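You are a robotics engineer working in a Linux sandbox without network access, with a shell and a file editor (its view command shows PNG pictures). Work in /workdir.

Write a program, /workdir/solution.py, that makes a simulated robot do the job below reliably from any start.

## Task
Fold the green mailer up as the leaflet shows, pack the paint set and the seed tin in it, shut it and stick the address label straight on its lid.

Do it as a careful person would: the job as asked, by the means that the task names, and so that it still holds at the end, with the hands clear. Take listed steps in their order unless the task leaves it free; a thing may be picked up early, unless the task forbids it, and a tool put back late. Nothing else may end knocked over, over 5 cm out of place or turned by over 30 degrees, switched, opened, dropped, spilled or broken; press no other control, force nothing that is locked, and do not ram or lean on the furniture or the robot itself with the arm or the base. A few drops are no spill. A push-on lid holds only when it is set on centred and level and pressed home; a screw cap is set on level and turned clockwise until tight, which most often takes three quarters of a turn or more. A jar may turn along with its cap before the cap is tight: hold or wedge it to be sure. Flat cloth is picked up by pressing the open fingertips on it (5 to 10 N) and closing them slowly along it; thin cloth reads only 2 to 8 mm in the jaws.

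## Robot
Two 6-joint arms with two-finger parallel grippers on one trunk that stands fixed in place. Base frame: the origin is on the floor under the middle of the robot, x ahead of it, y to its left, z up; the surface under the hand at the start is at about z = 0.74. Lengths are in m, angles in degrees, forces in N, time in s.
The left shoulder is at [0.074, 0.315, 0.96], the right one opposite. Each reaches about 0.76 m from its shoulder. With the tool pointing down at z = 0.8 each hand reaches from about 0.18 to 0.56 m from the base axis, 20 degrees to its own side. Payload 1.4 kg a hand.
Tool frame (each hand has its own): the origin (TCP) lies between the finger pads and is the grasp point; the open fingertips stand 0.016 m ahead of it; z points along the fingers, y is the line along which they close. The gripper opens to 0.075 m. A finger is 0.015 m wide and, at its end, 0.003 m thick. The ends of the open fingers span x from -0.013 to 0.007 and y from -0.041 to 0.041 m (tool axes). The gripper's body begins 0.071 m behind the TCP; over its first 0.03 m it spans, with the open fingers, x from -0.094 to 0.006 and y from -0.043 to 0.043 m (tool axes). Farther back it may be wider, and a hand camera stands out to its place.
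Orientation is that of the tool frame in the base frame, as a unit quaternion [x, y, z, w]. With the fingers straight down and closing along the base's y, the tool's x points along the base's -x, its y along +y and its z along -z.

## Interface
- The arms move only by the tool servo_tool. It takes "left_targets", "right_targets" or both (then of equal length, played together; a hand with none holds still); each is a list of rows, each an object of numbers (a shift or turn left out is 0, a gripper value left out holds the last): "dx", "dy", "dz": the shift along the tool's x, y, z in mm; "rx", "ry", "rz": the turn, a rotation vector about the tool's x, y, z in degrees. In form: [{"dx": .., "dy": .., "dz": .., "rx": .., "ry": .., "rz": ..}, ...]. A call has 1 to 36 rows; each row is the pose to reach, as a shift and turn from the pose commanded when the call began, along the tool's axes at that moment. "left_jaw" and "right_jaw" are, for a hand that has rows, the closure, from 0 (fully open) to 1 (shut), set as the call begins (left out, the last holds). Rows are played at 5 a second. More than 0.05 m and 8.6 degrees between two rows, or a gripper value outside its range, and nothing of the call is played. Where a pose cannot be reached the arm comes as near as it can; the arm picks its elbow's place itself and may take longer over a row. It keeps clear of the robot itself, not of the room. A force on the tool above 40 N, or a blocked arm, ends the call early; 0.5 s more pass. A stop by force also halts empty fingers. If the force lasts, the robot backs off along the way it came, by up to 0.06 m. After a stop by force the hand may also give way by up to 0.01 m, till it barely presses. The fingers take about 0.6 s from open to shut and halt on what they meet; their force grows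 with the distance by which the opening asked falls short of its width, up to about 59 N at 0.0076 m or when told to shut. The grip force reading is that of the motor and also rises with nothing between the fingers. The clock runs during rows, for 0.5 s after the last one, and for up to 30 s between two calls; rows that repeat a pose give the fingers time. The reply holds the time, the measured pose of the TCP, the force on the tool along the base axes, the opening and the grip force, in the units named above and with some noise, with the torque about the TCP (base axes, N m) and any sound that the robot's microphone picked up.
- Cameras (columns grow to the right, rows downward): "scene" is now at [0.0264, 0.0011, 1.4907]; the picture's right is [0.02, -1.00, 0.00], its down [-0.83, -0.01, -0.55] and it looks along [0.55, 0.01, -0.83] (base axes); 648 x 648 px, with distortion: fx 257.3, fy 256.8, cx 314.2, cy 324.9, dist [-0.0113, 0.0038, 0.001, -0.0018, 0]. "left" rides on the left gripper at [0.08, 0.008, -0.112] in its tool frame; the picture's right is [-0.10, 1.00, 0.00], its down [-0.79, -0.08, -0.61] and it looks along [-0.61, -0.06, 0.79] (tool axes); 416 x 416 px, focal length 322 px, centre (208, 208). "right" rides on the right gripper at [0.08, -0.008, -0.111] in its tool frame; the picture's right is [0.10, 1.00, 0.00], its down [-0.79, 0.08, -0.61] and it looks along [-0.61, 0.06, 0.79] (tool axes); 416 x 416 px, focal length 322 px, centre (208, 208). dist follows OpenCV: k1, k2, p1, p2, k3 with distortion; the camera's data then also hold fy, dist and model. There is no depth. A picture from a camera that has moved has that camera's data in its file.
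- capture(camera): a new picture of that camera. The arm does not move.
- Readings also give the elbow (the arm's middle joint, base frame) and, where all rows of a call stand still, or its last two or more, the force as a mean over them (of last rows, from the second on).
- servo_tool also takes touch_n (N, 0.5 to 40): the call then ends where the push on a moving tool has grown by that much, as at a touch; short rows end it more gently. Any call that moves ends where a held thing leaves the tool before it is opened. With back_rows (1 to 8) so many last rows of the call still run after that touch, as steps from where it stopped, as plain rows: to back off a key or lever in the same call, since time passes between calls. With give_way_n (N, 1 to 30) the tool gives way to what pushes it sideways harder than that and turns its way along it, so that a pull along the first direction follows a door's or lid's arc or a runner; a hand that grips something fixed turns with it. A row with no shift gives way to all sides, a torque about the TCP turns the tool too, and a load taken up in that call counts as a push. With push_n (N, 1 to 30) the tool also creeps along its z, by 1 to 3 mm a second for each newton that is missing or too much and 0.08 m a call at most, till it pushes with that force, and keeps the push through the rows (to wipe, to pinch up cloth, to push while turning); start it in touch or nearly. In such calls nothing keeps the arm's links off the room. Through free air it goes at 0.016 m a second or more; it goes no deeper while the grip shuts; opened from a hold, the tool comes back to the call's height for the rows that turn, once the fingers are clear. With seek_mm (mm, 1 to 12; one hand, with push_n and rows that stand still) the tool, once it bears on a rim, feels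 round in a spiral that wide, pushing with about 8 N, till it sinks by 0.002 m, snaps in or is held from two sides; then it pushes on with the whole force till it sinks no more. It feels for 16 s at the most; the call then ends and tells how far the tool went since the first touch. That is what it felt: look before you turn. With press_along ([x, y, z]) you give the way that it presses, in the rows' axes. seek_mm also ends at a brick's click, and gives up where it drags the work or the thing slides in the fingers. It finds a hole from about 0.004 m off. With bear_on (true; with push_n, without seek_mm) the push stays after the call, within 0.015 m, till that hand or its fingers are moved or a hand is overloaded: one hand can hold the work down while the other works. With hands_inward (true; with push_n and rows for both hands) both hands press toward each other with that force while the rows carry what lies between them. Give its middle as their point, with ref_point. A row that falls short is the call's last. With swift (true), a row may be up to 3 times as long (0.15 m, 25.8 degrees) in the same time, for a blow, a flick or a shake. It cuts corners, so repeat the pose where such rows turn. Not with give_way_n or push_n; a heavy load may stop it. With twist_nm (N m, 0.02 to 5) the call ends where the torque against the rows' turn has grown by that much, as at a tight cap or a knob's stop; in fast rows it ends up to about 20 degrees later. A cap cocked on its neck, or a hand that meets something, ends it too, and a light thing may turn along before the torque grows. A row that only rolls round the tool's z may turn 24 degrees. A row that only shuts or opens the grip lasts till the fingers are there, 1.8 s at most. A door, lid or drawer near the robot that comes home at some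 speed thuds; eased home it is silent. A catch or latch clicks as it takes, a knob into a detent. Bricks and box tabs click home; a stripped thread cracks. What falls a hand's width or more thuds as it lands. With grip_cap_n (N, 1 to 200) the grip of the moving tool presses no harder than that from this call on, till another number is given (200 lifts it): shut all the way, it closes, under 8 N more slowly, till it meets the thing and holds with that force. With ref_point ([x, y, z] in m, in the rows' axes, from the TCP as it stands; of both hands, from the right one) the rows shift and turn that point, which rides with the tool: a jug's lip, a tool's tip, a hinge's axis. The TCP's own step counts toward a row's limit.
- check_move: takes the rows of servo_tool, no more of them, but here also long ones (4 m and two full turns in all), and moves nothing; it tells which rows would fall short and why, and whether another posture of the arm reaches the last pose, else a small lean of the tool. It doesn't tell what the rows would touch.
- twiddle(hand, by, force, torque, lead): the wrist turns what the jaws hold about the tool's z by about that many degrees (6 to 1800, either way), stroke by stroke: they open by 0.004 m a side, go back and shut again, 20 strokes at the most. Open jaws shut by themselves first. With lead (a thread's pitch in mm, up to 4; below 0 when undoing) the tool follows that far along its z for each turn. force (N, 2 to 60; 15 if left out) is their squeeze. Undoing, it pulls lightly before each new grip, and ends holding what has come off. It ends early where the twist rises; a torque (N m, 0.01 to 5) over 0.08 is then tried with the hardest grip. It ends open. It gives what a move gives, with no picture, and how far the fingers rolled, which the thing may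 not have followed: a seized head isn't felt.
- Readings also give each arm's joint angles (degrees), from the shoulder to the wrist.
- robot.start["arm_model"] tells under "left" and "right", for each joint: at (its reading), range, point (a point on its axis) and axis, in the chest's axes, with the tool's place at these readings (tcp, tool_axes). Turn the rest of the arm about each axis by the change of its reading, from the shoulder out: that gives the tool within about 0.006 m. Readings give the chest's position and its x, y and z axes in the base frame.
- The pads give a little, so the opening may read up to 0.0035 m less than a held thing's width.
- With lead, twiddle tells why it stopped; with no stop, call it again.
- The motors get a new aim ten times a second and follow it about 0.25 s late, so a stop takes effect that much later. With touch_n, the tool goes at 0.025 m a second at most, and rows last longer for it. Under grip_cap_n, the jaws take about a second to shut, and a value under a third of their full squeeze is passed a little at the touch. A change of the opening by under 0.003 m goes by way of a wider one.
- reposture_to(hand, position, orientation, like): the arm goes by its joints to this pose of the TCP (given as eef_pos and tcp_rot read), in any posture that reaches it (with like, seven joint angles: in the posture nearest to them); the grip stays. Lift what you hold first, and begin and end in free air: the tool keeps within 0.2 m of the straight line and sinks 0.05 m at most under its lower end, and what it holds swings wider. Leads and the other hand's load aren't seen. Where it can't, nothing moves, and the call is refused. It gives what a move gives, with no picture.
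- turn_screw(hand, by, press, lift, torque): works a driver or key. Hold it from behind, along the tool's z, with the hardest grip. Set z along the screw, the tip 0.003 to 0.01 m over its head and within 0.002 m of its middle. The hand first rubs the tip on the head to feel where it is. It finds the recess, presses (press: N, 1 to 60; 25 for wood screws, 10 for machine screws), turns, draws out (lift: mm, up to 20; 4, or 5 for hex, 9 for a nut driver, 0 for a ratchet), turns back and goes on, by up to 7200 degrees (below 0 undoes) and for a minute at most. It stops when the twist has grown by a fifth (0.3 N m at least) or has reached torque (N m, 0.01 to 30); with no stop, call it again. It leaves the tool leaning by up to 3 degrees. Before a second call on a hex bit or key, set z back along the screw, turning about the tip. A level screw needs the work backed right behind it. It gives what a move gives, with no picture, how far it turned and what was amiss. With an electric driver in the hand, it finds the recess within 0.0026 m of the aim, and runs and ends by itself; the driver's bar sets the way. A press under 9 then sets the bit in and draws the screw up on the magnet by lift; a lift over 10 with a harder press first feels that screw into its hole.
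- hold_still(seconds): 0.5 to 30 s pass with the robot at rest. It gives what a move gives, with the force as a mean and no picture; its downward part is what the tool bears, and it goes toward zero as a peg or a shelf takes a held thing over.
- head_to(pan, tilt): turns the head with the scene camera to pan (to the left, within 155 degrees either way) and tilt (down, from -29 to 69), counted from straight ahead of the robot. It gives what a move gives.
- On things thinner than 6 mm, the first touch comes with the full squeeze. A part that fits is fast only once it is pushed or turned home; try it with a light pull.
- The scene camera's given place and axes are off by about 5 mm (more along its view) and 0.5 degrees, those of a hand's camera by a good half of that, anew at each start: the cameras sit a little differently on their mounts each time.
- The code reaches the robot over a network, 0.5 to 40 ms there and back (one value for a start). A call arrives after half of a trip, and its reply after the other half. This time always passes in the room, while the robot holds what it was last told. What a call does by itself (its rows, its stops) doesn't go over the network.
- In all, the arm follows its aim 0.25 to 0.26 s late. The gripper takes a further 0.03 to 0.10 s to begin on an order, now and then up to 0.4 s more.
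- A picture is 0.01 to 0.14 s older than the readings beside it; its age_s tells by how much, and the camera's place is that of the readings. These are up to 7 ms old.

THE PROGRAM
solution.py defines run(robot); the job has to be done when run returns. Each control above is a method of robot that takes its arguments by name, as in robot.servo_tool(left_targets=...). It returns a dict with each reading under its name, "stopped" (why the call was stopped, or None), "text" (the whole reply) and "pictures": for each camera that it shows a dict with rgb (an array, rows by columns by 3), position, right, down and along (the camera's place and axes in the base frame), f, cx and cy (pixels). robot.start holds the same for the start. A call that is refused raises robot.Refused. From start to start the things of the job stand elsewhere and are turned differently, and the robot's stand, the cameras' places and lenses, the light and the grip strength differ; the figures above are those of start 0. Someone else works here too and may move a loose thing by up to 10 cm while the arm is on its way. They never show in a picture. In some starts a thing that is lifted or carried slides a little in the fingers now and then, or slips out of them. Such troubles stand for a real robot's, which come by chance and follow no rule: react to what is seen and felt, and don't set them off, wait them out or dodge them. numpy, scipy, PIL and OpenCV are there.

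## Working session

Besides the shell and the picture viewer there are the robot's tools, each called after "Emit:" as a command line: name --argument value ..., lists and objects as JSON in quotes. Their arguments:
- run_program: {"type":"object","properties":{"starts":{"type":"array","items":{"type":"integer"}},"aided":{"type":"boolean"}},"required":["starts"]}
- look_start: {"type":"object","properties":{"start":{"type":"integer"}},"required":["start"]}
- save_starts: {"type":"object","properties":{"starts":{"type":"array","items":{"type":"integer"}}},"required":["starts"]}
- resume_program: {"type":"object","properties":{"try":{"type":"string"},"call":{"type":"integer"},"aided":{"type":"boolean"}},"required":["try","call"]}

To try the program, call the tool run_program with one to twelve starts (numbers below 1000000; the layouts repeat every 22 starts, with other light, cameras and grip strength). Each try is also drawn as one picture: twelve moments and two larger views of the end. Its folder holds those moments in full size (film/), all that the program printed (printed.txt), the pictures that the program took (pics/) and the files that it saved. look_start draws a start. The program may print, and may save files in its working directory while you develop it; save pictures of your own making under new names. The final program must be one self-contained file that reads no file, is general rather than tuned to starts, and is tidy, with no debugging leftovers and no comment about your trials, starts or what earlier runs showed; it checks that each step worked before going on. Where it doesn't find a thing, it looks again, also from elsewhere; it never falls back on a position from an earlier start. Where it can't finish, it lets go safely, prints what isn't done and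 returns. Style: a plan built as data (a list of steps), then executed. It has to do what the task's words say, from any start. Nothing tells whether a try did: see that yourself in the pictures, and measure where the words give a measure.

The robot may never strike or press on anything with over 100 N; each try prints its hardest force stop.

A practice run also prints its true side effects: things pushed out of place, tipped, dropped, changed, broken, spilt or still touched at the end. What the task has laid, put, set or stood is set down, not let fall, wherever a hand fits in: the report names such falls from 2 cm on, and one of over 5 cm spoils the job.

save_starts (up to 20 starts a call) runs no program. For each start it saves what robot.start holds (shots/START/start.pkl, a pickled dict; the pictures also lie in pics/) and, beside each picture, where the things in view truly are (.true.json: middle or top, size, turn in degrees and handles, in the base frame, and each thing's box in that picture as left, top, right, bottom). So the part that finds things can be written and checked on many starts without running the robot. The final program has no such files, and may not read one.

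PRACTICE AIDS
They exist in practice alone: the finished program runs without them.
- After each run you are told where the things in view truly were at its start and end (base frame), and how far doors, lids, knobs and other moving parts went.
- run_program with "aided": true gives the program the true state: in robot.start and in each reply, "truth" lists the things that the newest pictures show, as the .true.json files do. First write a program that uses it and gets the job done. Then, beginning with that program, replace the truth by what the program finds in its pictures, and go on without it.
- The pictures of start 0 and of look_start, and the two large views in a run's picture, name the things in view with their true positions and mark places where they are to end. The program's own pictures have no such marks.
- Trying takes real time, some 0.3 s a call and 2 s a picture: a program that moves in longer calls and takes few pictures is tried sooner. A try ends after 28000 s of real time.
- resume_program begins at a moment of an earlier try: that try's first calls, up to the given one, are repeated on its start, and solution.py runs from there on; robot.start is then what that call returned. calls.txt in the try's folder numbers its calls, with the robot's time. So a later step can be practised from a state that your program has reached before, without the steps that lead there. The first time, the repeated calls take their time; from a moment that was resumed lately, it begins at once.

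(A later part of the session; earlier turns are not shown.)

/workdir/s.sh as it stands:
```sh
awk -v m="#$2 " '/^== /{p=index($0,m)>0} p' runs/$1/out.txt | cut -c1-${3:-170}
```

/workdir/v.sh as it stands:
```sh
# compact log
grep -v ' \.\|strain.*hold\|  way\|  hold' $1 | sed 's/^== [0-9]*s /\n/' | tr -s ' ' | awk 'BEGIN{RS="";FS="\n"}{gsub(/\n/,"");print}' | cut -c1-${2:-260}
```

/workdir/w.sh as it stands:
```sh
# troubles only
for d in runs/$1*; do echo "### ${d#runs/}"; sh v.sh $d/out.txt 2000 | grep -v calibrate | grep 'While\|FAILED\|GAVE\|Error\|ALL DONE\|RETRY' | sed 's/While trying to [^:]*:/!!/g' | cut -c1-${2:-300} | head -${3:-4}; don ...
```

```bash
cd /workdir && cat src/c_things.py src/e_survey.py; cat dev/st.py dev/ed.py; ls dev
```

```text
# ------------------------------------------------------------------------- things on the table

PAINTS, TIN, LABEL, BOARD, FEEDER = 'paint set', 'seed tin', 'label', 'board', 'feeder'
GIFTS = (TIN, PAINTS)
SIZES = {name: np.array(size) * MM for name, size in {
    PAINTS: (90, 34, 18), TIN: (50, 50, 18), LABEL: (50, 76, 0), BOARD: (130, 180, 9), FEEDER: (120, 118, 75)}.items()}


def rectangle(length, width):
    return np.array([(1, 1, 0), (-1, 1, 0), (-1, -1, 0), (1, -1, 0)]) * (length / 2, width / 2, 0)


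class Map:
    """A view laid flat on a level square round a point: rows along x, columns along y."""

    def __init__(self, view, centre, reach, cell):
        steps = np.arange(-reach, reach, cell)
        self.cell, self.points = cell, np.stack(np.meshgrid(steps, steps, 0, indexing='ij'), -1)[:, :, 0] + centre
        self.pixels = view.project(self.points).astype(np.float32)
        self.seen = self.of(np.ones(view.shape)) > 0.99

    def of(self, image):
        return cv2.remap(image.astype(np.float32), self.pixels, None, cv2.INTER_LINEAR)

    def rims(self, image, faint):
        """A layer that sums, over any area, to the length of its rim along which the image falls outwards."""
        disc = cv2.getStructuringElement(cv2.MORPH_ELLIPSE, (2 * round(8 * MM / self.cell) + 1,) * 2)
        unprinted = cv2.morphologyEx(self.of(image), cv2.MORPH_CLOSE, disc)
        slope = np.array(np.gradient(blurred(unprinted, 1.2 * MM / self.cell), self.cell / MM)) * grown(self.seen, -2)
        slope /= np.sqrt((slope ** 2).sum(0) + faint ** 2)
        return -(np.gradient(slope[0], axis=0) + np.gradient(slope[1], axis=1)) * self.cell

    def find(self, layer, polygons, yaws):
        """The pose at which the polygons cover most of the layer, and how much that is."""
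        half = int(np.linalg.norm(polygons, axis=-1).max() / self.cell) + 2
        layer, best = cv2.copyMakeBorder(layer.astype(np.float32), *[half] * 4, cv2.BORDER_CONSTANT), (None, -np.inf)
        for yaw in yaws:
            stencil = np.zeros((8 * half + 4,) * 2, np.float32)
            for polygon in polygons:
                corners = 4 * (apply(turn('z', yaw), polygon)[:, 1::-1] / self.cell + half) + 1.5
                cv2.fillConvexPoly(stencil, np.round(corners * 8).astype(np.int32), 1, shift=3)
            stencil = cv2.resize(stencil, None, fx=0.25, fy=0.25, interpolation=cv2.INTER_AREA)
            _, covered, _, (column, row) = cv2.minMaxLoc(cv2.matchTemplate(layer, stencil, cv2.TM_CCORR))
            if covered > best[1]:
                best = shift(self.points[row, column]) @ turn('z', yaw), covered
        return best


def find_blank(view):
    """The flat mailer, or None."""
    table, panels = Map(view, (0.5, 0, TABLE), 0.65, 4 * MM), apply(Mailer().stack(), CORNERS) * (1, 1, 0)
    pose, green = table.find(table.of(view.green) * table.cell ** 2, panels, range(-180, 180, 3))
    if green > 0.85 * sum(cv2.contourArea(panel[:, :2].astype(np.float32)) for panel in panels):
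        return Mailer(x=pose[0, 3] / MM, y=pose[1, 3] / MM, yaw=yaw_of(pose))
    return None


def find_thing(view, name, top, reach, image=None):
    """The thing whose pale top lies within reach of the point `top` and at its height, or None."""
    size = SIZES[name]
    outline = apply(turn('z', np.arange(0, 360, 10)), (23.5 * MM, 0, 0)) if name == TIN else rectangle(*size[:2])
    if image is None:
        red, _, blue = np.moveaxis(view.rgb, -1, 0)
        image = np.log(np.minimum(blue ** 3 / (red + 1) ** 2, blue) + 40)
    pose = shift(top)
    for cell, span, yaws in ((1.5 * MM, reach, range(0, 180, 4)), (0.5 * MM, 8 * MM, np.arange(-4, 4.1, 0.5))):
        flat = Map(view, pose[:3, 3], span + np.linalg.norm(size) / 2, cell)
        pose, rim = flat.find(flat.rims(image, 0.025 if view.joints is None else 0.05), [outline],
                              [0] if name == TIN else yaw_of(pose) + np.array(yaws))
    if rim < (0.62 if name in GIFTS else 0.72) * cv2.arcLength(outline[:, :2].astype(np.float32), True):
        return None
    return Block(pose @ shift(0, 0, -size[2] / 2), size)


def find_label(view, top, reach):
    """The label and the feeder that it juts from, by name, with their y towards the feeder's back."""
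    label = find_thing(view, LABEL, top, reach)
    if label is None:
        return {}
    behind = rectangle(0.07, 0.02) + (0, 0.075, 0)
    pose = min((label.pose, label.pose @ turn('z', 180)),
               key=lambda pose: sample(view.light, view.project(apply(pose, behind)), 255).sum())
    return {LABEL: Block(pose, label.size), FEEDER: Block(pose @ shift(0, 0.046, -0.0375), SIZES[FEEDER])}


def find_surroundings(view):
    """The x of the table's near edge, and the things found on the table, by name."""
    table = Map(view, (0.5, 0, TABLE), 0.7, 2 * MM)
    x, y, _ = np.moveaxis(table.points, -1, 0)
    bare = (np.abs(y) < 0.55) & (table.of(view.green + view.hidden) < 0.5)
    middle = bare & (np.abs(x - 0.55) < 0.15)
    paleness = np.log((view.rgb[..., 2] + 10) / (view.rgb[..., 0] + 10))
    paleness -= np.median(table.of(paleness)[middle])
    bright = (view.light > 0.5 * np.median(table.of(view.light)[middle])) & ~view.green
    wood = (table.of(bright & (np.abs(paleness) < 0.15)) - 0.5) * bare * (x < 0.6)
    edge = x[np.cumsum(wood.sum(1)).argmin(), 0]

    white = grown(grown(grown(bright & (paleness > 0.15), -1), 6), -5)
    foot, length = table.find(np.gradient(table.of(white), axis=0) * table.seen * (x > 0.5) * table.cell,
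                              [rectangle(0.008, 0.42)], range(-40, 41))
    things = {'leaflet': Block(foot @ turn('y', 20) @ shift(0.05, 0, 0.14), (0.1, 0.44, 0.32)) if length > 0.3 else None}
    yellow = grown(table.of(bright & (paleness < -0.4)) * (x > edge) > 0.5, -4)
    count, patches, stats, _ = cv2.connectedComponentsWithStats(grown(yellow, 8).astype(np.uint8))
    if count > 1:
        centre, size, yaw = cv2.minAreaRect(table.points[patches == 1 + stats[1:, -1].argmax(), :2].astype(np.float32))
        things['shirt'] = Block(shift(*centre, TABLE) @ turn('z', yaw), (*size, 0.14))

    things[BOARD] = find_thing(view, BOARD, (0.5, 0, TABLE + SIZES[BOARD][2]), 0.6, 5 * paleness.clip(0.02, 0.15) * bright)
    for name in GIFTS:
        things[name] = things[BOARD] and find_thing(view, name, things[BOARD].top + SIZES[name] * UP, 0.16)
    things.update(find_label(view, (0.5, 0, TABLE + SIZES[FEEDER][2]), 0.55))
    return edge, {name: thing for name, thing in things.items() if thing}


# --------------------------------------------------------------------------------------- survey

def look_round(cell, wanted):
    """Notes what the head sees on the table, from further places till `wanted(view)` holds."""
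    cell.park()
    for pan, tilt in ((0, 58), (20, 50), (-20, 50), (0, 66)):
        cell.reply = cell.robot.head_to(pan=pan, tilt=tilt)
        view = cell.look('scene')
        cell.table_edge, things = find_surroundings(view)
        cell.blocks.update({name: thing for name, thing in things.items() if name not in cell.packed})
        if wanted(view):
            return view
    raise Trouble('the mailer, the board, the label and the leaflet are not all in sight')


def survey(cell):
    """Finds everything, and from the flat mailer's known size how the head's camera sits."""
    yield 0
    view = look_round(cell, lambda view: {BOARD, LABEL, 'leaflet'} <= set(cell.blocks) and find_blank(view))
    given, blank = view.pose, find_blank(view)

    def model(numbers):
        return ([given @ rigid(numbers[:3] * MM, numbers[3:6])],
                blank.changed({key: blank[key] + n for key, n in zip(('x', 'y', 'yaw'), numbers[6:])}))

    numbers, _ = fit_rims([view], model, [4, 4, 6, 0.5, 0.5, 0.5, 20, 20, 10], (6, 3, 2, 2))
    cell.mailer = model(numbers)[1]
    cell.scene_error = cell.scene_error @ inverse(given) @ view.pose


def calibrate(cell, hand):
    """Learns what the arm's readings miss from its camera's pictures of the flat mailer."""
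    yield 0
    arm, random, count = cell.arms[hand], RANDOM, 6000
    poses = (shift(cell.mailer.at(0, 50, 0)[:3, 3] + random.uniform((-0.15, -0.17, 0.06), (0.1, 0.17, 0.15), (count, 3)))
             @ turn('z', random.uniform(-130, 130, count)) @ DOWN
             @ turn('y', random.uniform(-30, 40, count)) @ turn('x', random.uniform(-50, 50, count)))
    q = arm.joints(poses)
    frames = cell.mailer.stack()
    rims = apply(inverse(poses @ cell.mounts[hand]), placed(frames, RIM_PANEL, RIM_POINT)[RIM_ACROSS < 0])
    right, down = np.moveaxis(rims[..., :2] / np.maximum(rims[..., 2:], 1e-3), -1, 0)
    seen = ((np.abs(right) < 0.6) & (down > -0.6) & (down < 0.1)).sum(1)
    q = q[(arm.slack(q) > 6) & (cell.room(hand, q, 0, cell.mailer) > 0.04) & (seen > 90)]
    chosen = [cell.aim[hand]]
    for _ in range(13):
        chosen.append(q[np.linalg.norm((q[:, None] - chosen) * [2, 2, 1, 1, 1.5, 0.6], axis=2).min(1).argmax()])
    views = []
    for q in sorted(chosen[1:], key=lambda q: q[5]):
        cell.travel(hand, arm.pose(q), 0)
        views.append(cell.look(hand))
    cell.park(hand)
    before, cell.mailer = cell.mailer, fit_mailer([cell.look('scene')], cell.mailer, [])
    if np.abs(before.pose - cell.mailer.pose)[:3, 3].max() > 3 * MM:
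        raise Trouble('the mailer has been moved')
    cell.mailer, q = before, np.array([view.joints for view in views])
    error, agreeing = fit_rims(views, lambda numbers: (cell.eye(hand, q, numbers), cell.mailer),
                               arm.SPREAD, (60, 60, 40, 20, 12, 6, 4, 3))
    if np.median(agreeing) < 50:
        raise Trouble(f"the {hand} hand's pictures do not match the mailer")
    arm.error = error
import sys,glob
sys.argv=['x'];exec(open('/workdir/dev/vis.py').read());exec(open('/workdir/dev/common.py').read())
def load(run,name):
    cell=Cell.__new__(Cell);cell.__dict__.update(rich(eval(open(sorted(glob.glob(f'/workdir/runs/{run}*'))[0]+f'/mark_{name}.txt').read(),dict(nan=np.nan))[1]));return cell
def sub(f,a,b):
    import glob
    f=glob.glob(f'/workdir/src/{f}_*.py')[0] if len(f)==1 else '/workdir/'+f
    s=open(f).read();assert a in s,(f,a);open(f,'w').write(s.replace(a,b))
def put(f,name,text):
    """replace the top-level def"""
    import glob,re
    f=glob.glob(f'/workdir/src/{f}_*.py')[0] if len(f)==1 else '/workdir/'+f
    s=open(f).read();m=re.search(r'^def '+name+r'\(.*?(?=^\n\n\S|\Z)',s,re.S|re.M)
    text=text.strip('\n')+'\n'
    s=s[:m.start()]+text+s[m.end():] if m else s+'\n\n'+text
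    open(f,'w').write(s)
all.py
build.py
cam.py
common.py
data.py
e1.py
e2.py
e3.py
e4.py
e5.py
e6.py
e7.py
e8.py
e9.py
ed.py
f1.py
f10.py
f11.py
f12.py
f13.py
f14.py
f15.py
f2.py
f3.py
f4.py
f5.py
f6.py
f7.py
f8.py
f9.py
fake.py
flat.py
flat2.py
g7.py
hist.py
last.py
layouts.py
layouts.txt
lib0.py
lib1.py
model.py
mont.py
r1.py
reach.py
s1.py
s2.py
sim.py
st.py
t1.py
t10.py
t11.py
t2.py
t20.py
t21.py
t22.py
t3.py
t30.py
t4.py
t40.py
t41.py
t5.py
t6.py
t7.py
t8.py
t9.py
vis.py
wrap.py
x16.py
```

```bash
cd /workdir && sh w.sh 087 150 14; ls runs/087_start2* runs/087_start2/film | head -60
```

```text
### 087_start11
#693 roll_side left  strain 0.8  seen y=-44 F=87 B=82 Lfe=88 Lt=80 Li=107 Lw=23 Rbe=84 | Lt+45 seen Lt=32 Li=110 | FAILED
#792 roll_side left RETRY strain 0.5  stop 1262.3 stopped in row 3 (left hand): the held thing left the tool; the commanded pose is now the ['perform'
#901 roll_side left RETRY strain 0.2  seen y=-55 Lt=80 Rfe=88 | Lt+45 seen Lt=32 | FAILED
#1000 roll_side left RETRY strain 0.2  stop 1464.9 stopped in row 2 (left hand): the held thing left the tool; the commanded pose is now the ['perform
### 087_start13
#578 prise_side right  strain 1.8 -> slide 400 10 -90 (1s) tow [-126, -21] [190, -1] 3x -> 401 7 -90 seen x=401 y=7 | Ri-6 seen Li=26 Rfe=70 Ri=-3 | L
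#645 prise_side right RETRY strain 1.2 (1s) seen Li=21 | seen | FAILED
#680 prise_side right RETRY strain 1.2 (1s) seen Li=25 Ri=14 |
#772 roll_side left  strain 0.7  seen y=2 F=83 B=83 Lfe=96 Lbe=88 Lt=80 Li=104 Rfe=76 | Lfe+6 Lt+45 seen Lfe=88 Lbe=83 Lt=32 Lw=16 | FAILED
#873 roll_side left RETRY strain 0.5  seen y=-1 Lfe=95 Lbe=89 Lt=80 | Lfe+5 Lt+45 seen Lfe=89 Lbe=84 Lt=32 | FAILED
#974 roll_side left RETRY strain 0.5  seen y=-6 Lfe=97 Lbe=88 Lt=80 Rfe=82 | Lfe+8 Lt+45 seen Lfe=92 Lbe=83 Lt=32 Li=108 | FAILED
#1075 roll_side left RETRY strain 0.4  stop 1540.2 stopped in row 2 (left hand): the held thing left the tool; the commanded pose is now the ['perform
### 087_start14
#1276 tuck_flap left  seen x=439 lid=50 tuck=97 | tuck+49 seen tuck=50 | FAILED
#1346 tuck_flap left RETRY seen x=442 lid=57 tuck=97 | tuck+49 seen lid=53 tuck=49 | FAILED
#1416 tuck_flap left RETRY seen x=447 tuck=97 | tuck+49 seen tuck=48 | FAILED
#1486 tuck_flap left RETRY seen x=452 yaw=-94 tuck=97 | tuck+49 seen tuck=48 Lw=92 | FAILEDGAVE UP tuck the flap in
### 087_start17
#468 fold_ear right back wall  strain 1.3 (11s) seen x=376 y=2 yaw=-83 F=80 Li=-2 | seen | FAILED
#511 fold_ear right back wall RETRY strain 1.3 (9s) seen B=72 Rbe=88 |
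#1113 fold_wing right  strain 0.5  seen x=423 y=-13 yaw=-100 B=91 Rw=25 | seen | FAILED
#1164 fold_wing right RETRY strain 1.0  seen Rw=94 |
#1248 lower_lid left  strain 0.8 !! the left hand cannot reach at perform lower_lid travel seen x=445 y=-24 yaw=-119 B=82 lid=37 tuck=5 Lw=79 Rw=124 |
#1261 tuck_flap left  seen x=423 y=-6 yaw=-113 lid=12 tuck=97 | lid+11 tuck+21 Lw-11 Rw+32 seen B=90 lid=1 tuck=78 Lw=91 Rw=94 | FAILED
#1327 tuck_flap left RETRY seen x=405 y=1 tuck=97 | tuck+21 seen tuck=78 | FAILED
#1399 tuck_flap left RETRY seen x=386 y=8 tuck=97 | tuck+21 seen tuck=78 | FAILED
#1471 tuck_flap left RETRY seen x=366 y=15 tuck=97 | tuck+21 seen tuck=78 | FAILEDGAVE UP tuck the flap in
### 087_start18
#100 prise_wing left  strain 4.6 -> slide 330 10 -95 (1s)!! right hand would fall short: row 3, 4, 5 (row 3: the arm would meet the other arm; short b
#634 prise_side right  strain 4.5 -> slide 400 80 -100 (3s) tow [-126, -21] [191, -1] 2x -> 404 78 -99 seen x=404 y=78 yaw=-99 | seen | seen | FAILED
#701 prise_side right RETRY strain 0.7  seen y=83 Ri=18 |
#1519 stick_label right  strain 0.7 !! right hand would fall short: row 15, 16, 17, 18 (row 15: the arm would meet the other arm; short by 0.006 m and
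#1567 locate_label right RETRY[('main', 2394), ('work', 2350), ('ensure', 2155), ('<genexpr>', 2155), ('ensure', 2158), ('attempt_', 2334), ('attempt'
### 087_start2
#1331 tuck_flap left  seen x=412 y=1 tuck=97 | tuck+46 seen F=90 tuck=53 | FAILED
#1401 tuck_flap left RETRY seen x=421 tuck=97 | tuck+46 seen lid=51 tuck=53 | FAILED
#1467 tuck_flap left RETRY seen x=431 y=-3 tuck=97 | tuck+38 seen tuck=60 | FAILED
#1537 tuck_flap left RETRY seen lid=76 tuck=97 |
#1681 press_label  strain 0.0  seen |ALL DONE 2301 cpu 408
### 087_start20
#1225 tuck_flap left  seen x=388 y=-40 lid=53 tuck=97 | tuck+50 seen tuck=47 | FAILED
#1295 tuck_flap left RETRY seen x=375 y=-35 tuck=97 | tuck+52 seen F=106 tuck=44 | F+15 FAILED
#1365 tuck_flap left RETRY seen x=353 y=-30 yaw=-100 tuck=97 | F+15 tuck+52 seen F=100 tuck=44 | F+9 FAILED
#1435 tuck_flap left RETRY seen x=335 y=-26 tuck=97 | F+9 tuck+52 seen F=107 tuck=44 | F+16 FAILEDGAVE UP tuck the flap in
### 087_start3
#605 prise_side right  strain 0.1  seen Li=21 | seen Ri=-4 | FAILED
#648 prise_side right RETRY strain 0.1  seen | seen | FAILED
#691 prise_side right RETRY strain 0.1  seen Ri=19 |
#1165 fold_wing right  strain 0.6  seen x=398 y=-16 yaw=-94 Rw=69 | seen B=87 | FAILED
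#1212 fold_wing right RETRY strain 0.8  seen Rw=87 |
#1347 tuck_flap left  seen x=408 lid=52 tuck=97 | tuck+48 seen tuck=49 Lw=91 | FAILED
#1417 tuck_flap left RETRY seen x=380 y=2 yaw=-106 tuck=97 | tuck+50 seen tuck=46 Rw=93 | FAILED
#1487 tuck_flap left RETRY seen x=303 y=106 tuck=97 | tuck+50 seen x=308 tuck=48 Lw=87 | FAILED
#1557 tuck_flap left RETRY seen x=277 y=116 tuck=97 | x-8 y+8 tuck+52 seen x=285 y=109 lid=56 tuck=42 Rw=105 | Rw+17 FAILEDGAVE UP tuck the flap in
### 087_start5
#817 raise_side left  strain 0.5  seen F=67 B=61 Lo=59 Lt=32 Li=35 | Lt+18 seen Lt=0 Ri=25 | Lt-14 FAILED
#874 raise_side left RETRY strain 0.4  seen Lt=32 | Lt+18 seen Lo=62 Lt=0 | Lt-14 FAILED
#931 raise_side left RETRY strain 0.4  seen Lt=32 | Lt+18 seen Lt=0 | Lt-14 FAILED
#988 raise_side left RETRY strain 0.4  seen Lt=32 | Lt+18 seen Lt=0 | Lt-14 FAILEDGAVE UP raise the left side
### 087_start6
#682 roll_side left  strain 0.7  seen x=387 y=-43 F=86 B=82 Lfe=94 Lt=80 Li=109 | Lfe+5 Lt+36 seen Lfe=65 Lt=32 | Lfe-24 Lt-12 tuck+5 FAILED
#781 roll_side left RETRY strain 0.5  seen x=382 y=-48 Lfe=97 Lt=80 | Lfe+8 Lt+36 seen Lfe=93 Lbe=108 Lt=32 Li=113 | Lbe+23 Lt-12 FAILED
#880 roll_side left RETRY strain 0.3  seen x=378 y=-53 yaw=-92 Lt=80 Rbe=81 | Lfe+7 Lt+36 seen Lfe=99 Lt=32 | Lfe+10 Lt-12 FAILED
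#979 roll_side left RETRY strain 0.2  seen x=375 y=-57 Lfe=95 Lbe=97 Lt=80 | Lfe+6 Lt+36 seen Lbe=107 Lt=32 | Lt-12 FAILEDGAVE UP roll the left side i
### 087_start8
#718 roll_side left  strain 0.9  seen y=-24 F=85 B=84 Lfe=102 Lt=80 Li=117 | Lfe+13 Lt+25 seen Lbe=109 Lt=32 | Lfe+11 Lt-23 FAILED
#817 roll_side left RETRY strain 0.6  sound 1330.0 heard: click, click seen F=90 B=89 Lfe=90 Lbe=90 Lo=90 Lt=80 Li=183 |
#1071 seat_side right  sound 1561.3 heard: click, click seen Ri=188 | Rfe+6 Rbe+5 Ri+9 FAILED
#1121 seat_side right RETRY seen Rfe=90 Rbe=90 Rt=90 Ri=180 |
#1182 pack left paint set  strain 0.7  stop 1658.8 stopped in row 4 (left hand): the held thing left the tool; the commanded pose is now the ['perform
#1212 locate left paint set RETRY
#1215 pack left paint set RETRY strain 0.7  stop 1691.0 stopped in row 4 (left hand): the held thing left the tool; the commanded pose is now the ['pe
#1245 locate left paint set RETRY
#1248 pack left paint set RETRY strain 0.7  seen yaw=-96 |
#1466 tuck_flap left  seen x=388 lid=52 tuck=97 | tuck+50 seen tuck=46 | FAILED
#1536 tuck_flap left RETRY seen x=376 tuck=97 | tuck+52 seen tuck=44 | FAILED
#1606 tuck_flap left RETRY seen x=369 y=-7 yaw=-101 tuck=97 | tuck+50 seen F=99 tuck=46 | F+8 FAILED
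#1676 tuck_flap left RETRY seen x=326 y=25 yaw=-105 lid=55 tuck=97 | F+8 tuck+51 seen F=91 tuck=44 | FAILEDGAVE UP tuck the flap in
### 087_start9
#722 prise_side right  strain 1.1 -> slide 400 50 -105 (1s) tow [-126, -21] [191, -1] 2x -> 394 109 -98 tow [-125, -21] [191, 0] 4x -> 399 54 -105 see
#806 prise_side right RETRY strain 0.4  seen Ri=20 | Rt-20
#1170 roll_side right  strain 1.5  stop 1734.3 stopped in row 2 (right hand): the held thing left the tool; the commanded pose is now the ['perform', 
#1281 roll_side right RETRY strain 1.5  sound 1893.6 heard: click, click seen y=62 F=84 Rfe=84 Ro=91 Rt=80 Ri=179 | Rfe-5
#1853 press_label  strain 0.0  seen | F+23ALL DONE 2602 cpu 475
runs/087_start2:
calls.txt
film
film.png
mark_0.txt
mark_1046.txt
mark_1065.txt
mark_1068.txt
mark_1104.txt
mark_1107.txt
mark_1145.txt
mark_1196.txt
mark_1247.txt
mark_1284.txt
mark_1331.txt
mark_1401.txt
mark_1467.txt
mark_1537.txt
mark_1603.txt
mark_1635.txt
mark_1638.txt
mark_1681.txt
mark_252.txt
mark_320.txt
mark_365.txt
mark_414.txt
mark_461.txt
mark_50.txt
mark_504.txt
mark_543.txt
mark_617.txt
mark_656.txt
mark_695.txt
mark_730.txt
mark_787.txt
mark_8.txt
mark_864.txt
mark_883.txt
mark_96.txt
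mark_973.txt
out.txt
pics
printed.txt
solution.py
views.pkl

runs/087_start2/film:
00_0s.png
01_265s.png
02_713s.png
03_945s.png
04_1310s.png
05_1387s.png
06_1562s.png
07_1802s.png
08_1913s.png
09_2053s.png
10_2224s.png
11_2313s.png
```

```bash
cd /workdir && cat f.sh; for s in 3 9 13 18; do echo "--- $s"; awk '/^==/{p=($4=="prise_side" && $5=="right")} p' runs/087_start$s/out.txt | cut -c1-170 | head -32; done
```

```text
r=$1; shift; while [ -n "$1" ]; do echo "### $1 $2"; sh s.sh ${r}_start$1 $2 ${W:-200} | sed 's/^[0-9]* #[0-9]* *//;s/\.follow //' | grep -v 'unpress [rl].*w0 *$\|^=='; shift; shift; done
--- 3
== 1042s #605 prise_side right 
  strain 0.1 
1056 #611  .press l[-42,-4,2] e[-2,-4,-3] F[-0.3,-0.3,-17.2] w0 
1064 #617  .prise r[215,2,8] e[10,-2,2] F[-3.7,0.7,-6.9] w42 
1066 #619  .prise r[148,9,23] e[-58,5,17] F[-0.6,0.3,-1.8] w42 l[-38,-5,3] e[2,-5,-3] F[4.6,-0.1,-17.6] w0 
1068 #621  .prise r[102,4,46] e[-49,0,7] F[-0.4,0.2,-0.9] w42 
1071 #623  .wait l[-38,-5,3] e[2,-5,-3] F[4.6,-0.1,-17.6] w0 r[102,4,46] e[-49,-1,7] F[-0.3,0.3,-0.7] w42 Lo=0 Lt=0
1076 #625  .prise r[222,3,25] e[1,-2,0] F[-0.1,-0.1,0.2] w42 l[-42,-4,2] e[-2,-4,-3] F[-0.0,-0.1,-17.5] w0 
1078 #627  .prise r[213,3,8] e[8,-2,2] F[-3.5,0.7,-6.7] w42 
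1080 #629  .prise r[180,8,14] e[-25,4,8] F[-0.7,0.4,-3.4] w42 l[-38,-5,3] e[2,-4,-2] F[4.7,0.0,-17.9] w0 
1082 #631  .prise r[142,3,57] e[-23,-1,4] F[-0.5,0.3,-1.8] w42 
1084 #633  .wait l[-38,-5,3] e[3,-4,-2] F[4.7,0.0,-17.9] w0 r[141,3,57] e[-23,-1,4] F[-0.5,0.3,-1.5] w42 
1088 #635  .prise r[220,2,31] e[0,-2,1] F[-0.2,0.2,-0.6] w42 l[-42,-4,2] e[-1,-4,-3] F[-0.2,-0.2,-17.4] w0 
1091 #637  .unpress l[-40,1,30] e[0,1,-1] F[-0.1,-0.3,0.4] w0 
  seen Li=21 |
  seen Ri=-4 |
  FAILED
== 1106s #648 prise_side right RETRY
  strain 0.1 
1122 #654  .press l[-42,-2,2] e[-2,-2,-3] F[0.0,-0.2,-17.4] w0 
1129 #660  .prise r[213,2,8] e[8,-3,2] F[-3.5,0.9,-6.9] w42 
1131 #662  .prise r[148,12,23] e[-57,8,18] F[-0.9,0.1,-2.0] w42 l[-39,-2,3] e[1,-2,-2] F[4.9,-0.3,-17.6] w0 
1134 #664  .prise r[103,5,45] e[-49,0,5] F[0.0,-0.1,0.3] w42 
1136 #666  .wait l[-39,-2,3] e[1,-2,-2] F[4.9,-0.1,-17.7] w0 r[103,5,45] e[-49,0,5] F[0.1,-0.1,0.4] w42 
1141 #668  .prise r[222,3,25] e[1,-1,0] F[-0.2,0.1,-0.5] w42 l[-43,-2,3] e[-3,-2,-3] F[0.1,-0.2,-17.5] w0 
1143 #670  .prise r[214,5,8] e[8,0,2] F[-3.5,0.2,-5.8] w42 
1145 #672  .prise r[178,10,14] e[-27,5,9] F[-0.6,0.3,-2.9] w42 l[-38,-2,3] e[2,-2,-2] F[5.0,0.0,-17.9] w0 
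1147 #674  .prise r[141,4,56] e[-22,0,3] F[-0.3,0.2,-1.3] w42 
1149 #676  .wait l[-38,-2,3] e[2,-2,-2] F[5.0,0.0,-17.9] w0 r[141,5,56] e[-22,0,3] F[-0.4,0.2,-1.5] w42 
1153 #678  .prise r[219,2,30] e[-1,-2,0] F[-0.0,-0.1,0.7] w42 l[-43,-2,3] e[-2,-1,-3] F[0.1,-0.3,-17.3] w0 
1156 #680  .unpress l[-40,1,32] e[0,2,1] F[0.3,0.1,-0.6] w0 
  seen |
--- 9
== 1228s #722 prise_side right 
  strain 1.1 -> slide 400 50 -105 (1s)
1244 #730  .tow l[-125,-22,7] e[0,-1,3] F[1.8,2.4,-5.0] w0 r[191,-1,8] e[0,0,3] F[-0.8,0.9,-2.5] w0 
1246 #732  .tow l[-127,-22,6] e[-1,-1,2] F[1.8,2.3,-11.9] w0 r[192,-2,7] e[2,-1,2] F[-0.9,1.0,-8.9] w0 
1248 #734  .tow l[-132,-13,7] e[-1,3,2] F[-1.1,3.3,-9.2] w0 r[185,-44,7] e[1,4,2] F[-0.8,-3.5,-6.9] w0 
1249 #737  .tow l[-131,-8,7] e[0,3,2] F[-0.4,3.0,-8.0] w0 r[183,-52,7] e[0,5,2] F[-0.7,-3.8,-6.3] w0 
1251 #740  .tow l[-128,-21,31] e[1,1,0] F[-0.4,-0.2,0.4] w0 r[188,-30,31] e[1,2,0] F[-0.1,-0.3,0.0] w0 
  tow [-126, -21] [191, -1] 2x -> 394 109 -98
1257 #747  .tow l[-125,-23,6] e[0,-2,2] F[0.5,0.9,-2.1] w0 r[192,-1,8] e[1,-1,4] F[-2.2,0.9,-3.8] w0 
1258 #749  .tow l[-126,-23,5] e[-1,-3,1] F[0.6,0.9,-8.1] w0 r[194,-1,7] e[3,0,3] F[-2.8,1.0,-10.9] w0 
1260 #751  .tow l[-111,-10,6] e[-3,-3,1] F[3.7,3.2,-9.5] w0 r[209,-22,6] e[0,4,2] F[1.6,-2.9,-7.1] w0 
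1262 #754  .tow l[-110,-17,6] e[-5,-2,1] F[4.5,2.3,-9.3] w0 r[212,-13,6] e[0,5,2] F[2.1,-1.7,-7.1] w0 
1263 #757  .tow l[-100,-14,6] e[-5,-1,1] F[4.3,1.9,-8.8] w0 r[221,3,7] e[-1,5,3] F[2.4,0.6,-7.5] w0 
1264 #760  .tow l[-109,-15,6] e[-7,-1,1] F[4.2,2.8,-9.2] w0 r[213,7,7] e[-2,4,3] F[2.4,1.9,-7.3] w0 
1267 #763  .tow l[-118,-21,30] e[-2,1,0] F[0.4,-0.0,-0.1] w0 r[205,-2,32] e[0,-1,1] F[-0.4,0.3,-0.9] w0 
  tow [-125, -21] [191, 0] 4x -> 399 54 -105
  seen y=54 yaw=-105 |
1288 #775  .press l[-21,-4,4] e[-1,-4,-3] F[-0.1,-0.0,-17.7] w0 
1294 #779  .prise r[220,-2,6] e[14,-5,-1] F[-4.4,1.8,-9.0] w42 
1296 #781  .prise r[198,0,10] e[-7,-4,3] F[-11.4,0.9,-3.2] w43 l[-18,-4,4] e[2,-4,-3] F[4.7,0.0,-17.8] w0 
1298 #783  .prise r[129,6,73] e[-60,3,19] F[-0.3,-0.1,-0.4] w42 
1300 #785  .wait l[-18,-4,4] e[2,-4,-3] F[4.7,0.0,-17.8] w0 r[129,6,73] e[-60,3,19] F[-0.3,-0.1,-0.3] w42 y=54 yaw=-105 B=75 Lo=0 Ri=2
1305 #787  .prise r[223,3,25] e[2,-1,-1] F[-0.2,-0.3,0.8] w42 l[-22,-4,4] e[-2,-4,-3] F[0.0,-0.0,-17.6] w0 
1307 #789  .prise r[209,-2,7] e[3,-6,0] F[-2.8,1.5,-7.1] w43 
1309 #791  .prise r[201,-1,8] e[-4,-5,1] F[-5.3,1.1,-3.0] w42 l[-18,-4,4] e[2,-4,-2] F[4.6,-0.1,-17.8] w0 
1312 #793  .prise r[180,-2,60] e[1,-5,-2] F[-5.0,0.2,-2.5] w42 
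1314 #795  .wait l[-18,-4,4] e[2,-4,-2] F[4.6,-0.1,-17.8] w0 r[180,-2,60] e[0,-5,-2] F[-4.9,0.2,-2.4] w42 Ro=2 Rt=32 Ri=47
1317 #797  .prise r[222,2,31] e[2,-1,-1] F[-0.2,0.1,-0.1] w42 l[-22,-4,3] e[-2,-4,-3] F[-0.0,-0.1,-17.6] w0 
1320 #799  .unpress l[-21,1,31] e[-1,1,0] F[0.2,-0.1,-0.0] w0 
  seen Li=22 Ro=3 Ri=9 | Ri-5 Rt-12
  seen | Ri-6 Rt-12
  FAILED
--- 13
== 982s #578 prise_side right 
  strain 1.8 -> slide 400 10 -90 (1s)
998 #588  .tow l[-125,-23,9] e[1,-2,5] F[3.6,3.0,-7.4] w0 r[190,-3,7] e[0,-2,3] F[-0.6,2.5,-5.2] w0 
1000 #590  .tow l[-127,-23,8] e[-1,-2,4] F[4.1,3.2,-14.3] w0 r[190,-4,6] e[0,-3,2] F[-0.7,1.9,-10.7] w0 
1001 #592  .tow l[-139,-3,9] e[2,1,4] F[0.1,4.5,-11.7] w0 r[178,7,7] e[2,-2,2] F[-3.8,3.8,-11.3] w0 
1002 #595  .tow l[-142,-16,8] e[2,2,4] F[-2.0,2.1,-9.9] w0 r[175,0,7] e[3,0,2] F[-4.3,2.3,-10.4] w0 
1005 #598  .tow l[-132,-21,33] e[3,0,1] F[-0.9,-0.5,1.0] w0 r[184,-3,31] e[1,1,1] F[-0.1,-0.1,-0.3] w0 
  tow [-126, -21] [190, -1] 3x -> 401 7 -90
  seen x=401 y=7 | Ri-6
1026 #614  .press l[-42,-3,6] e[-2,-3,-1] F[0.0,0.2,-18.7] w0 
1033 #618  .prise r[221,0,12] e[15,-3,5] F[-7.0,9.7,-19.8] w43 
1035 #620  .prise r[142,4,31] e[-64,2,23] F[-1.6,1.8,-3.4] w42 l[-38,-4,6] e[2,-4,0] F[4.6,0.2,-18.6] w0 
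1037 #622  .prise r[101,-16,49] e[-50,-19,1] F[-0.3,0.2,-0.6] w42 
1040 #624  .wait l[-38,-4,6] e[2,-4,0] F[4.6,0.2,-18.6] w0 r[100,-16,50] e[-51,-19,2] F[-0.3,0.3,-0.8] w42 x=402 y=8 Lo=0
1045 #626  .prise r[209,6,32] e[-12,3,6] F[1.7,0.2,-1.3] w42 l[-42,-3,6] e[-2,-3,-1] F[0.0,0.2,-18.7] w0 
1047 #628  .prise r[198,5,11] e[-7,3,4] F[-0.7,-0.2,-3.8] w42 
1048 #630  .prise r[177,3,15] e[-29,1,8] F[-0.6,1.0,-2.0] w42 l[-38,-4,6] e[2,-4,0] F[4.7,0.4,-18.9] w0 
1051 #632  .prise r[140,-7,52] e[-24,-9,-2] F[0.5,-0.8,1.2] w42 
1053 #634  .wait l[-38,-4,6] e[2,-4,0] F[4.7,0.4,-18.9] w0 r[140,-7,52] e[-24,-9,-2] F[0.5,-0.7,1.1] w42 Rfe=69
1056 #636  .prise r[218,-2,31] e[-1,-5,-2] F[-0.1,1.0,-0.9] w42 l[-42,-3,6] e[-2,-3,0] F[0.1,0.3,-18.8] w0 
1060 #638  .unpress l[-40,1,31] e[0,1,0] F[-0.1,-0.2,0.4] w0 
  seen Li=26 Rfe=70 Ri=-3 | Li+5
  seen |
  FAILED
== 1069s #645 prise_side right RETRY
  strain 1.2 (1s)
1082 #649  .press l[-41,-1,6] e[-1,-1,-1] F[0.1,-0.1,-18.4] w0 
1090 #653  .prise r[223,-1,12] e[17,-4,4] F[-7.5,10.3,-20.3] w42 
1092 #655  .prise r[141,3,28] e[-65,1,20] F[0.2,-0.6,0.2] w42 l[-38,-2,6] e[2,-2,0] F[4.8,0.1,-18.5] w0 
1094 #657  .prise r[96,-18,43] e[-52,-20,0] F[0.3,-0.3,0.6] w42 
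1097 #659  .wait l[-38,-2,6] e[2,-2,0] F[4.8,0.1,-18.5] w0 r[96,-18,43] e[-52,-20,0] F[0.3,-0.3,0.7] w42 Rfe=75
1102 #661  .prise r[209,4,33] e[-12,2,6] F[1.3,2.3,-3.7] w42 l[-42,-1,6] e[-2,-1,-1] F[0.1,-0.1,-18.3] w0 
--- 18
== 1099s #634 prise_side right 
  strain 4.5 -> slide 400 80 -100 (3s)
1117 #642  .tow l[-124,-18,9] e[2,3,5] F[1.1,1.2,-2.9] w0 r[190,0,8] e[-1,0,3] F[-0.9,1.4,-3.4] w0 
1119 #644  .tow l[-125,-19,7] e[1,2,3] F[0.9,0.7,-8.6] w0 r[191,-1,7] e[0,0,3] F[-0.9,1.2,-9.4] w0 
1120 #646  .tow l[-135,-4,8] e[3,-1,4] F[-0.6,4.7,-11.1] w0 r[179,-23,7] e[1,5,3] F[-2.0,-3.1,-7.4] w0 
1122 #649  .tow l[-137,-16,7] e[4,0,3] F[-2.7,2.6,-9.1] w0 r[175,-34,8] e[0,4,3] F[-1.9,-2.8,-8.1] w0 
1124 #652  .tow l[-130,-21,33] e[1,1,1] F[0.0,0.5,-0.9] w0 r[182,-20,33] e[1,1,1] F[-0.5,0.1,-1.3] w0 
  tow [-126, -21] [191, -1] 2x -> 404 78 -99
  seen x=404 y=78 yaw=-99 |
1149 #668  .press l[-18,-5,4] e[2,-5,-3] F[-0.4,0.1,-17.7] w0 
1156 #672  .prise r[218,-1,7] e[12,-4,0] F[-5.4,4.4,-11.8] w42 
1158 #674  .prise r[195,-2,11] e[-10,-5,4] F[-13.0,4.2,-7.2] w43 l[-15,-4,5] e[5,-4,-2] F[4.4,0.1,-18.0] w0 
1160 #676  .prise r[138,-7,72] e[-56,-9,14] F[-1.6,0.3,-1.7] w42 
1162 #678  .wait l[-15,-4,5] e[5,-4,-1] F[4.4,0.1,-18.1] w0 r[136,-7,72] e[-58,-10,14] F[-0.9,0.3,-1.1] w42 x=405 y=78 yaw=-99 Lo=0 Rt=-2
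1167 #680  .prise r[222,3,25] e[1,0,-1] F[0.5,-1.1,2.3] w42 l[-20,-5,4] e[1,-5,-2] F[-0.2,0.1,-17.8] w0 
1169 #682  .prise r[219,-2,7] e[13,-4,0] F[-5.3,4.9,-11.6] w42 
1171 #684  .prise r[197,-1,10] e[-8,-4,3] F[-5.6,3.2,-5.1] w42 l[-16,-4,5] e[5,-4,-2] F[4.3,0.0,-17.9] w0 
1174 #686  .prise r[157,-3,68] e[-22,-5,3] F[-1.4,0.4,-1.2] w42 
1176 #688  .wait l[-16,-4,5] e[5,-4,-2] F[4.3,0.0,-17.9] w0 r[157,-3,68] e[-22,-5,3] F[-1.4,0.7,-1.6] w42 
1179 #690  .prise r[223,2,31] e[3,-1,-2] F[0.3,-0.7,1.3] w42 l[-20,-5,4] e[0,-5,-3] F[-0.3,0.1,-17.7] w0 
1182 #692  .unpress l[-20,1,31] e[1,1,0] F[-0.2,0.0,0.1] w0 
  seen |
  seen |
  FAILED
== 1196s #701 prise_side right RETRY
  strain 0.7 
1210 #707  .press l[-20,-5,4] e[0,-4,-3] F[-0.2,0.1,-17.8] w0 
1217 #711  .prise r[219,-2,7] e[13,-4,-1] F[-5.5,4.7,-11.6] w42 
1219 #713  .prise r[195,-2,11] e[-10,-4,3] F[-12.1,2.9,-5.2] w42 l[-17,-3,5] e[3,-3,-1] F[4.6,0.1,-18.1] w0 
1221 #715  .prise r[177,-3,57] e[-14,-6,1] F[-9.7,1.5,-7.1] w42 
1224 #717  .wait l[-17,-3,5] e[3,-3,-2] F[4.6,0.2,-18.1] w0 r[177,-3,57] e[-14,-6,2] F[-9.9,1.6,-7.4] w42 y=81 Rt=13 Ri=48
1227 #719  .prise r[222,2,25] e[1,0,-2] F[0.1,-1.2,1.9] w42 l[-21,-4,4] e[-1,-4,-2] F[-0.1,-0.1,-17.7] w0 
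```

```bash
cd /workdir && python3 - <<'E'
import glob
from PIL import Image
ims=[]
for s in (2,9,18):
    P=sorted(glob.glob(f'runs/087_start{s}/pics/*.png'),key=lambda p:int(p.split('/')[-1].split('_')[0]))
    print(P[-4:])
    ims+=[Image.open(p).convert('RGB').resize((400,400)) for p in P[-3:]]
M=Image.new('RGB',(1200,1200))
for i,m in enumerate(ims): M.paste(m,(i%3*400,i//3*400))
M.save('tmp/a.png')
E
cat runs/087_start2/printed.txt | head; tail -12 runs/087_start2/out.txt | cut -c1-200
```

```text
['runs/087_start2/pics/1758_right.png', 'runs/087_start2/pics/1767_scene.png', 'runs/087_start2/pics/1768_left.png', 'runs/087_start2/pics/1769_right.png']
['runs/087_start9/pics/1934_right.png', 'runs/087_start9/pics/1943_scene.png', 'runs/087_start9/pics/1944_left.png', 'runs/087_start9/pics/1945_right.png']
['runs/087_start18/pics/1581_left.png', 'runs/087_start18/pics/1609_scene.png', 'runs/087_start18/pics/1610_left.png', 'runs/087_start18/pics/1611_right.png']
2198 #1664  .press l[19,25,69] e[-1,-1,0] F[-0.2,-0.3,-3.1] w0 
2203 #1668  .stick_label r[18,-85,106] e[-1,-1,-2] F[0.4,-0.2,0.2] w10 
2205 #1670  .unpress l[19,27,94] e[-1,1,0] F[0.2,-0.0,-0.2] w0 
  seen |
== 2224s #1681 press_label 
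  strain 0.0 
2284 #1702  .press_label l[36,26,73] e[0,-2,-2] F[-0.0,0.1,0.2] w0 
2286 #1704  .unpress l[37,29,101] e[0,2,2] F[0.1,0.1,-0.3] w0 
  seen |
ALL DONE 2301 cpu 408
2302 #1718  .let_go l[-170,-71,235] e[1,0,0] F[-0.4,-0.2,0.2] w75 
2303 #1720  .let_go r[188,-24,234] e[0,-1,-1] F[0.4,-0.4,0.2] w25 
```

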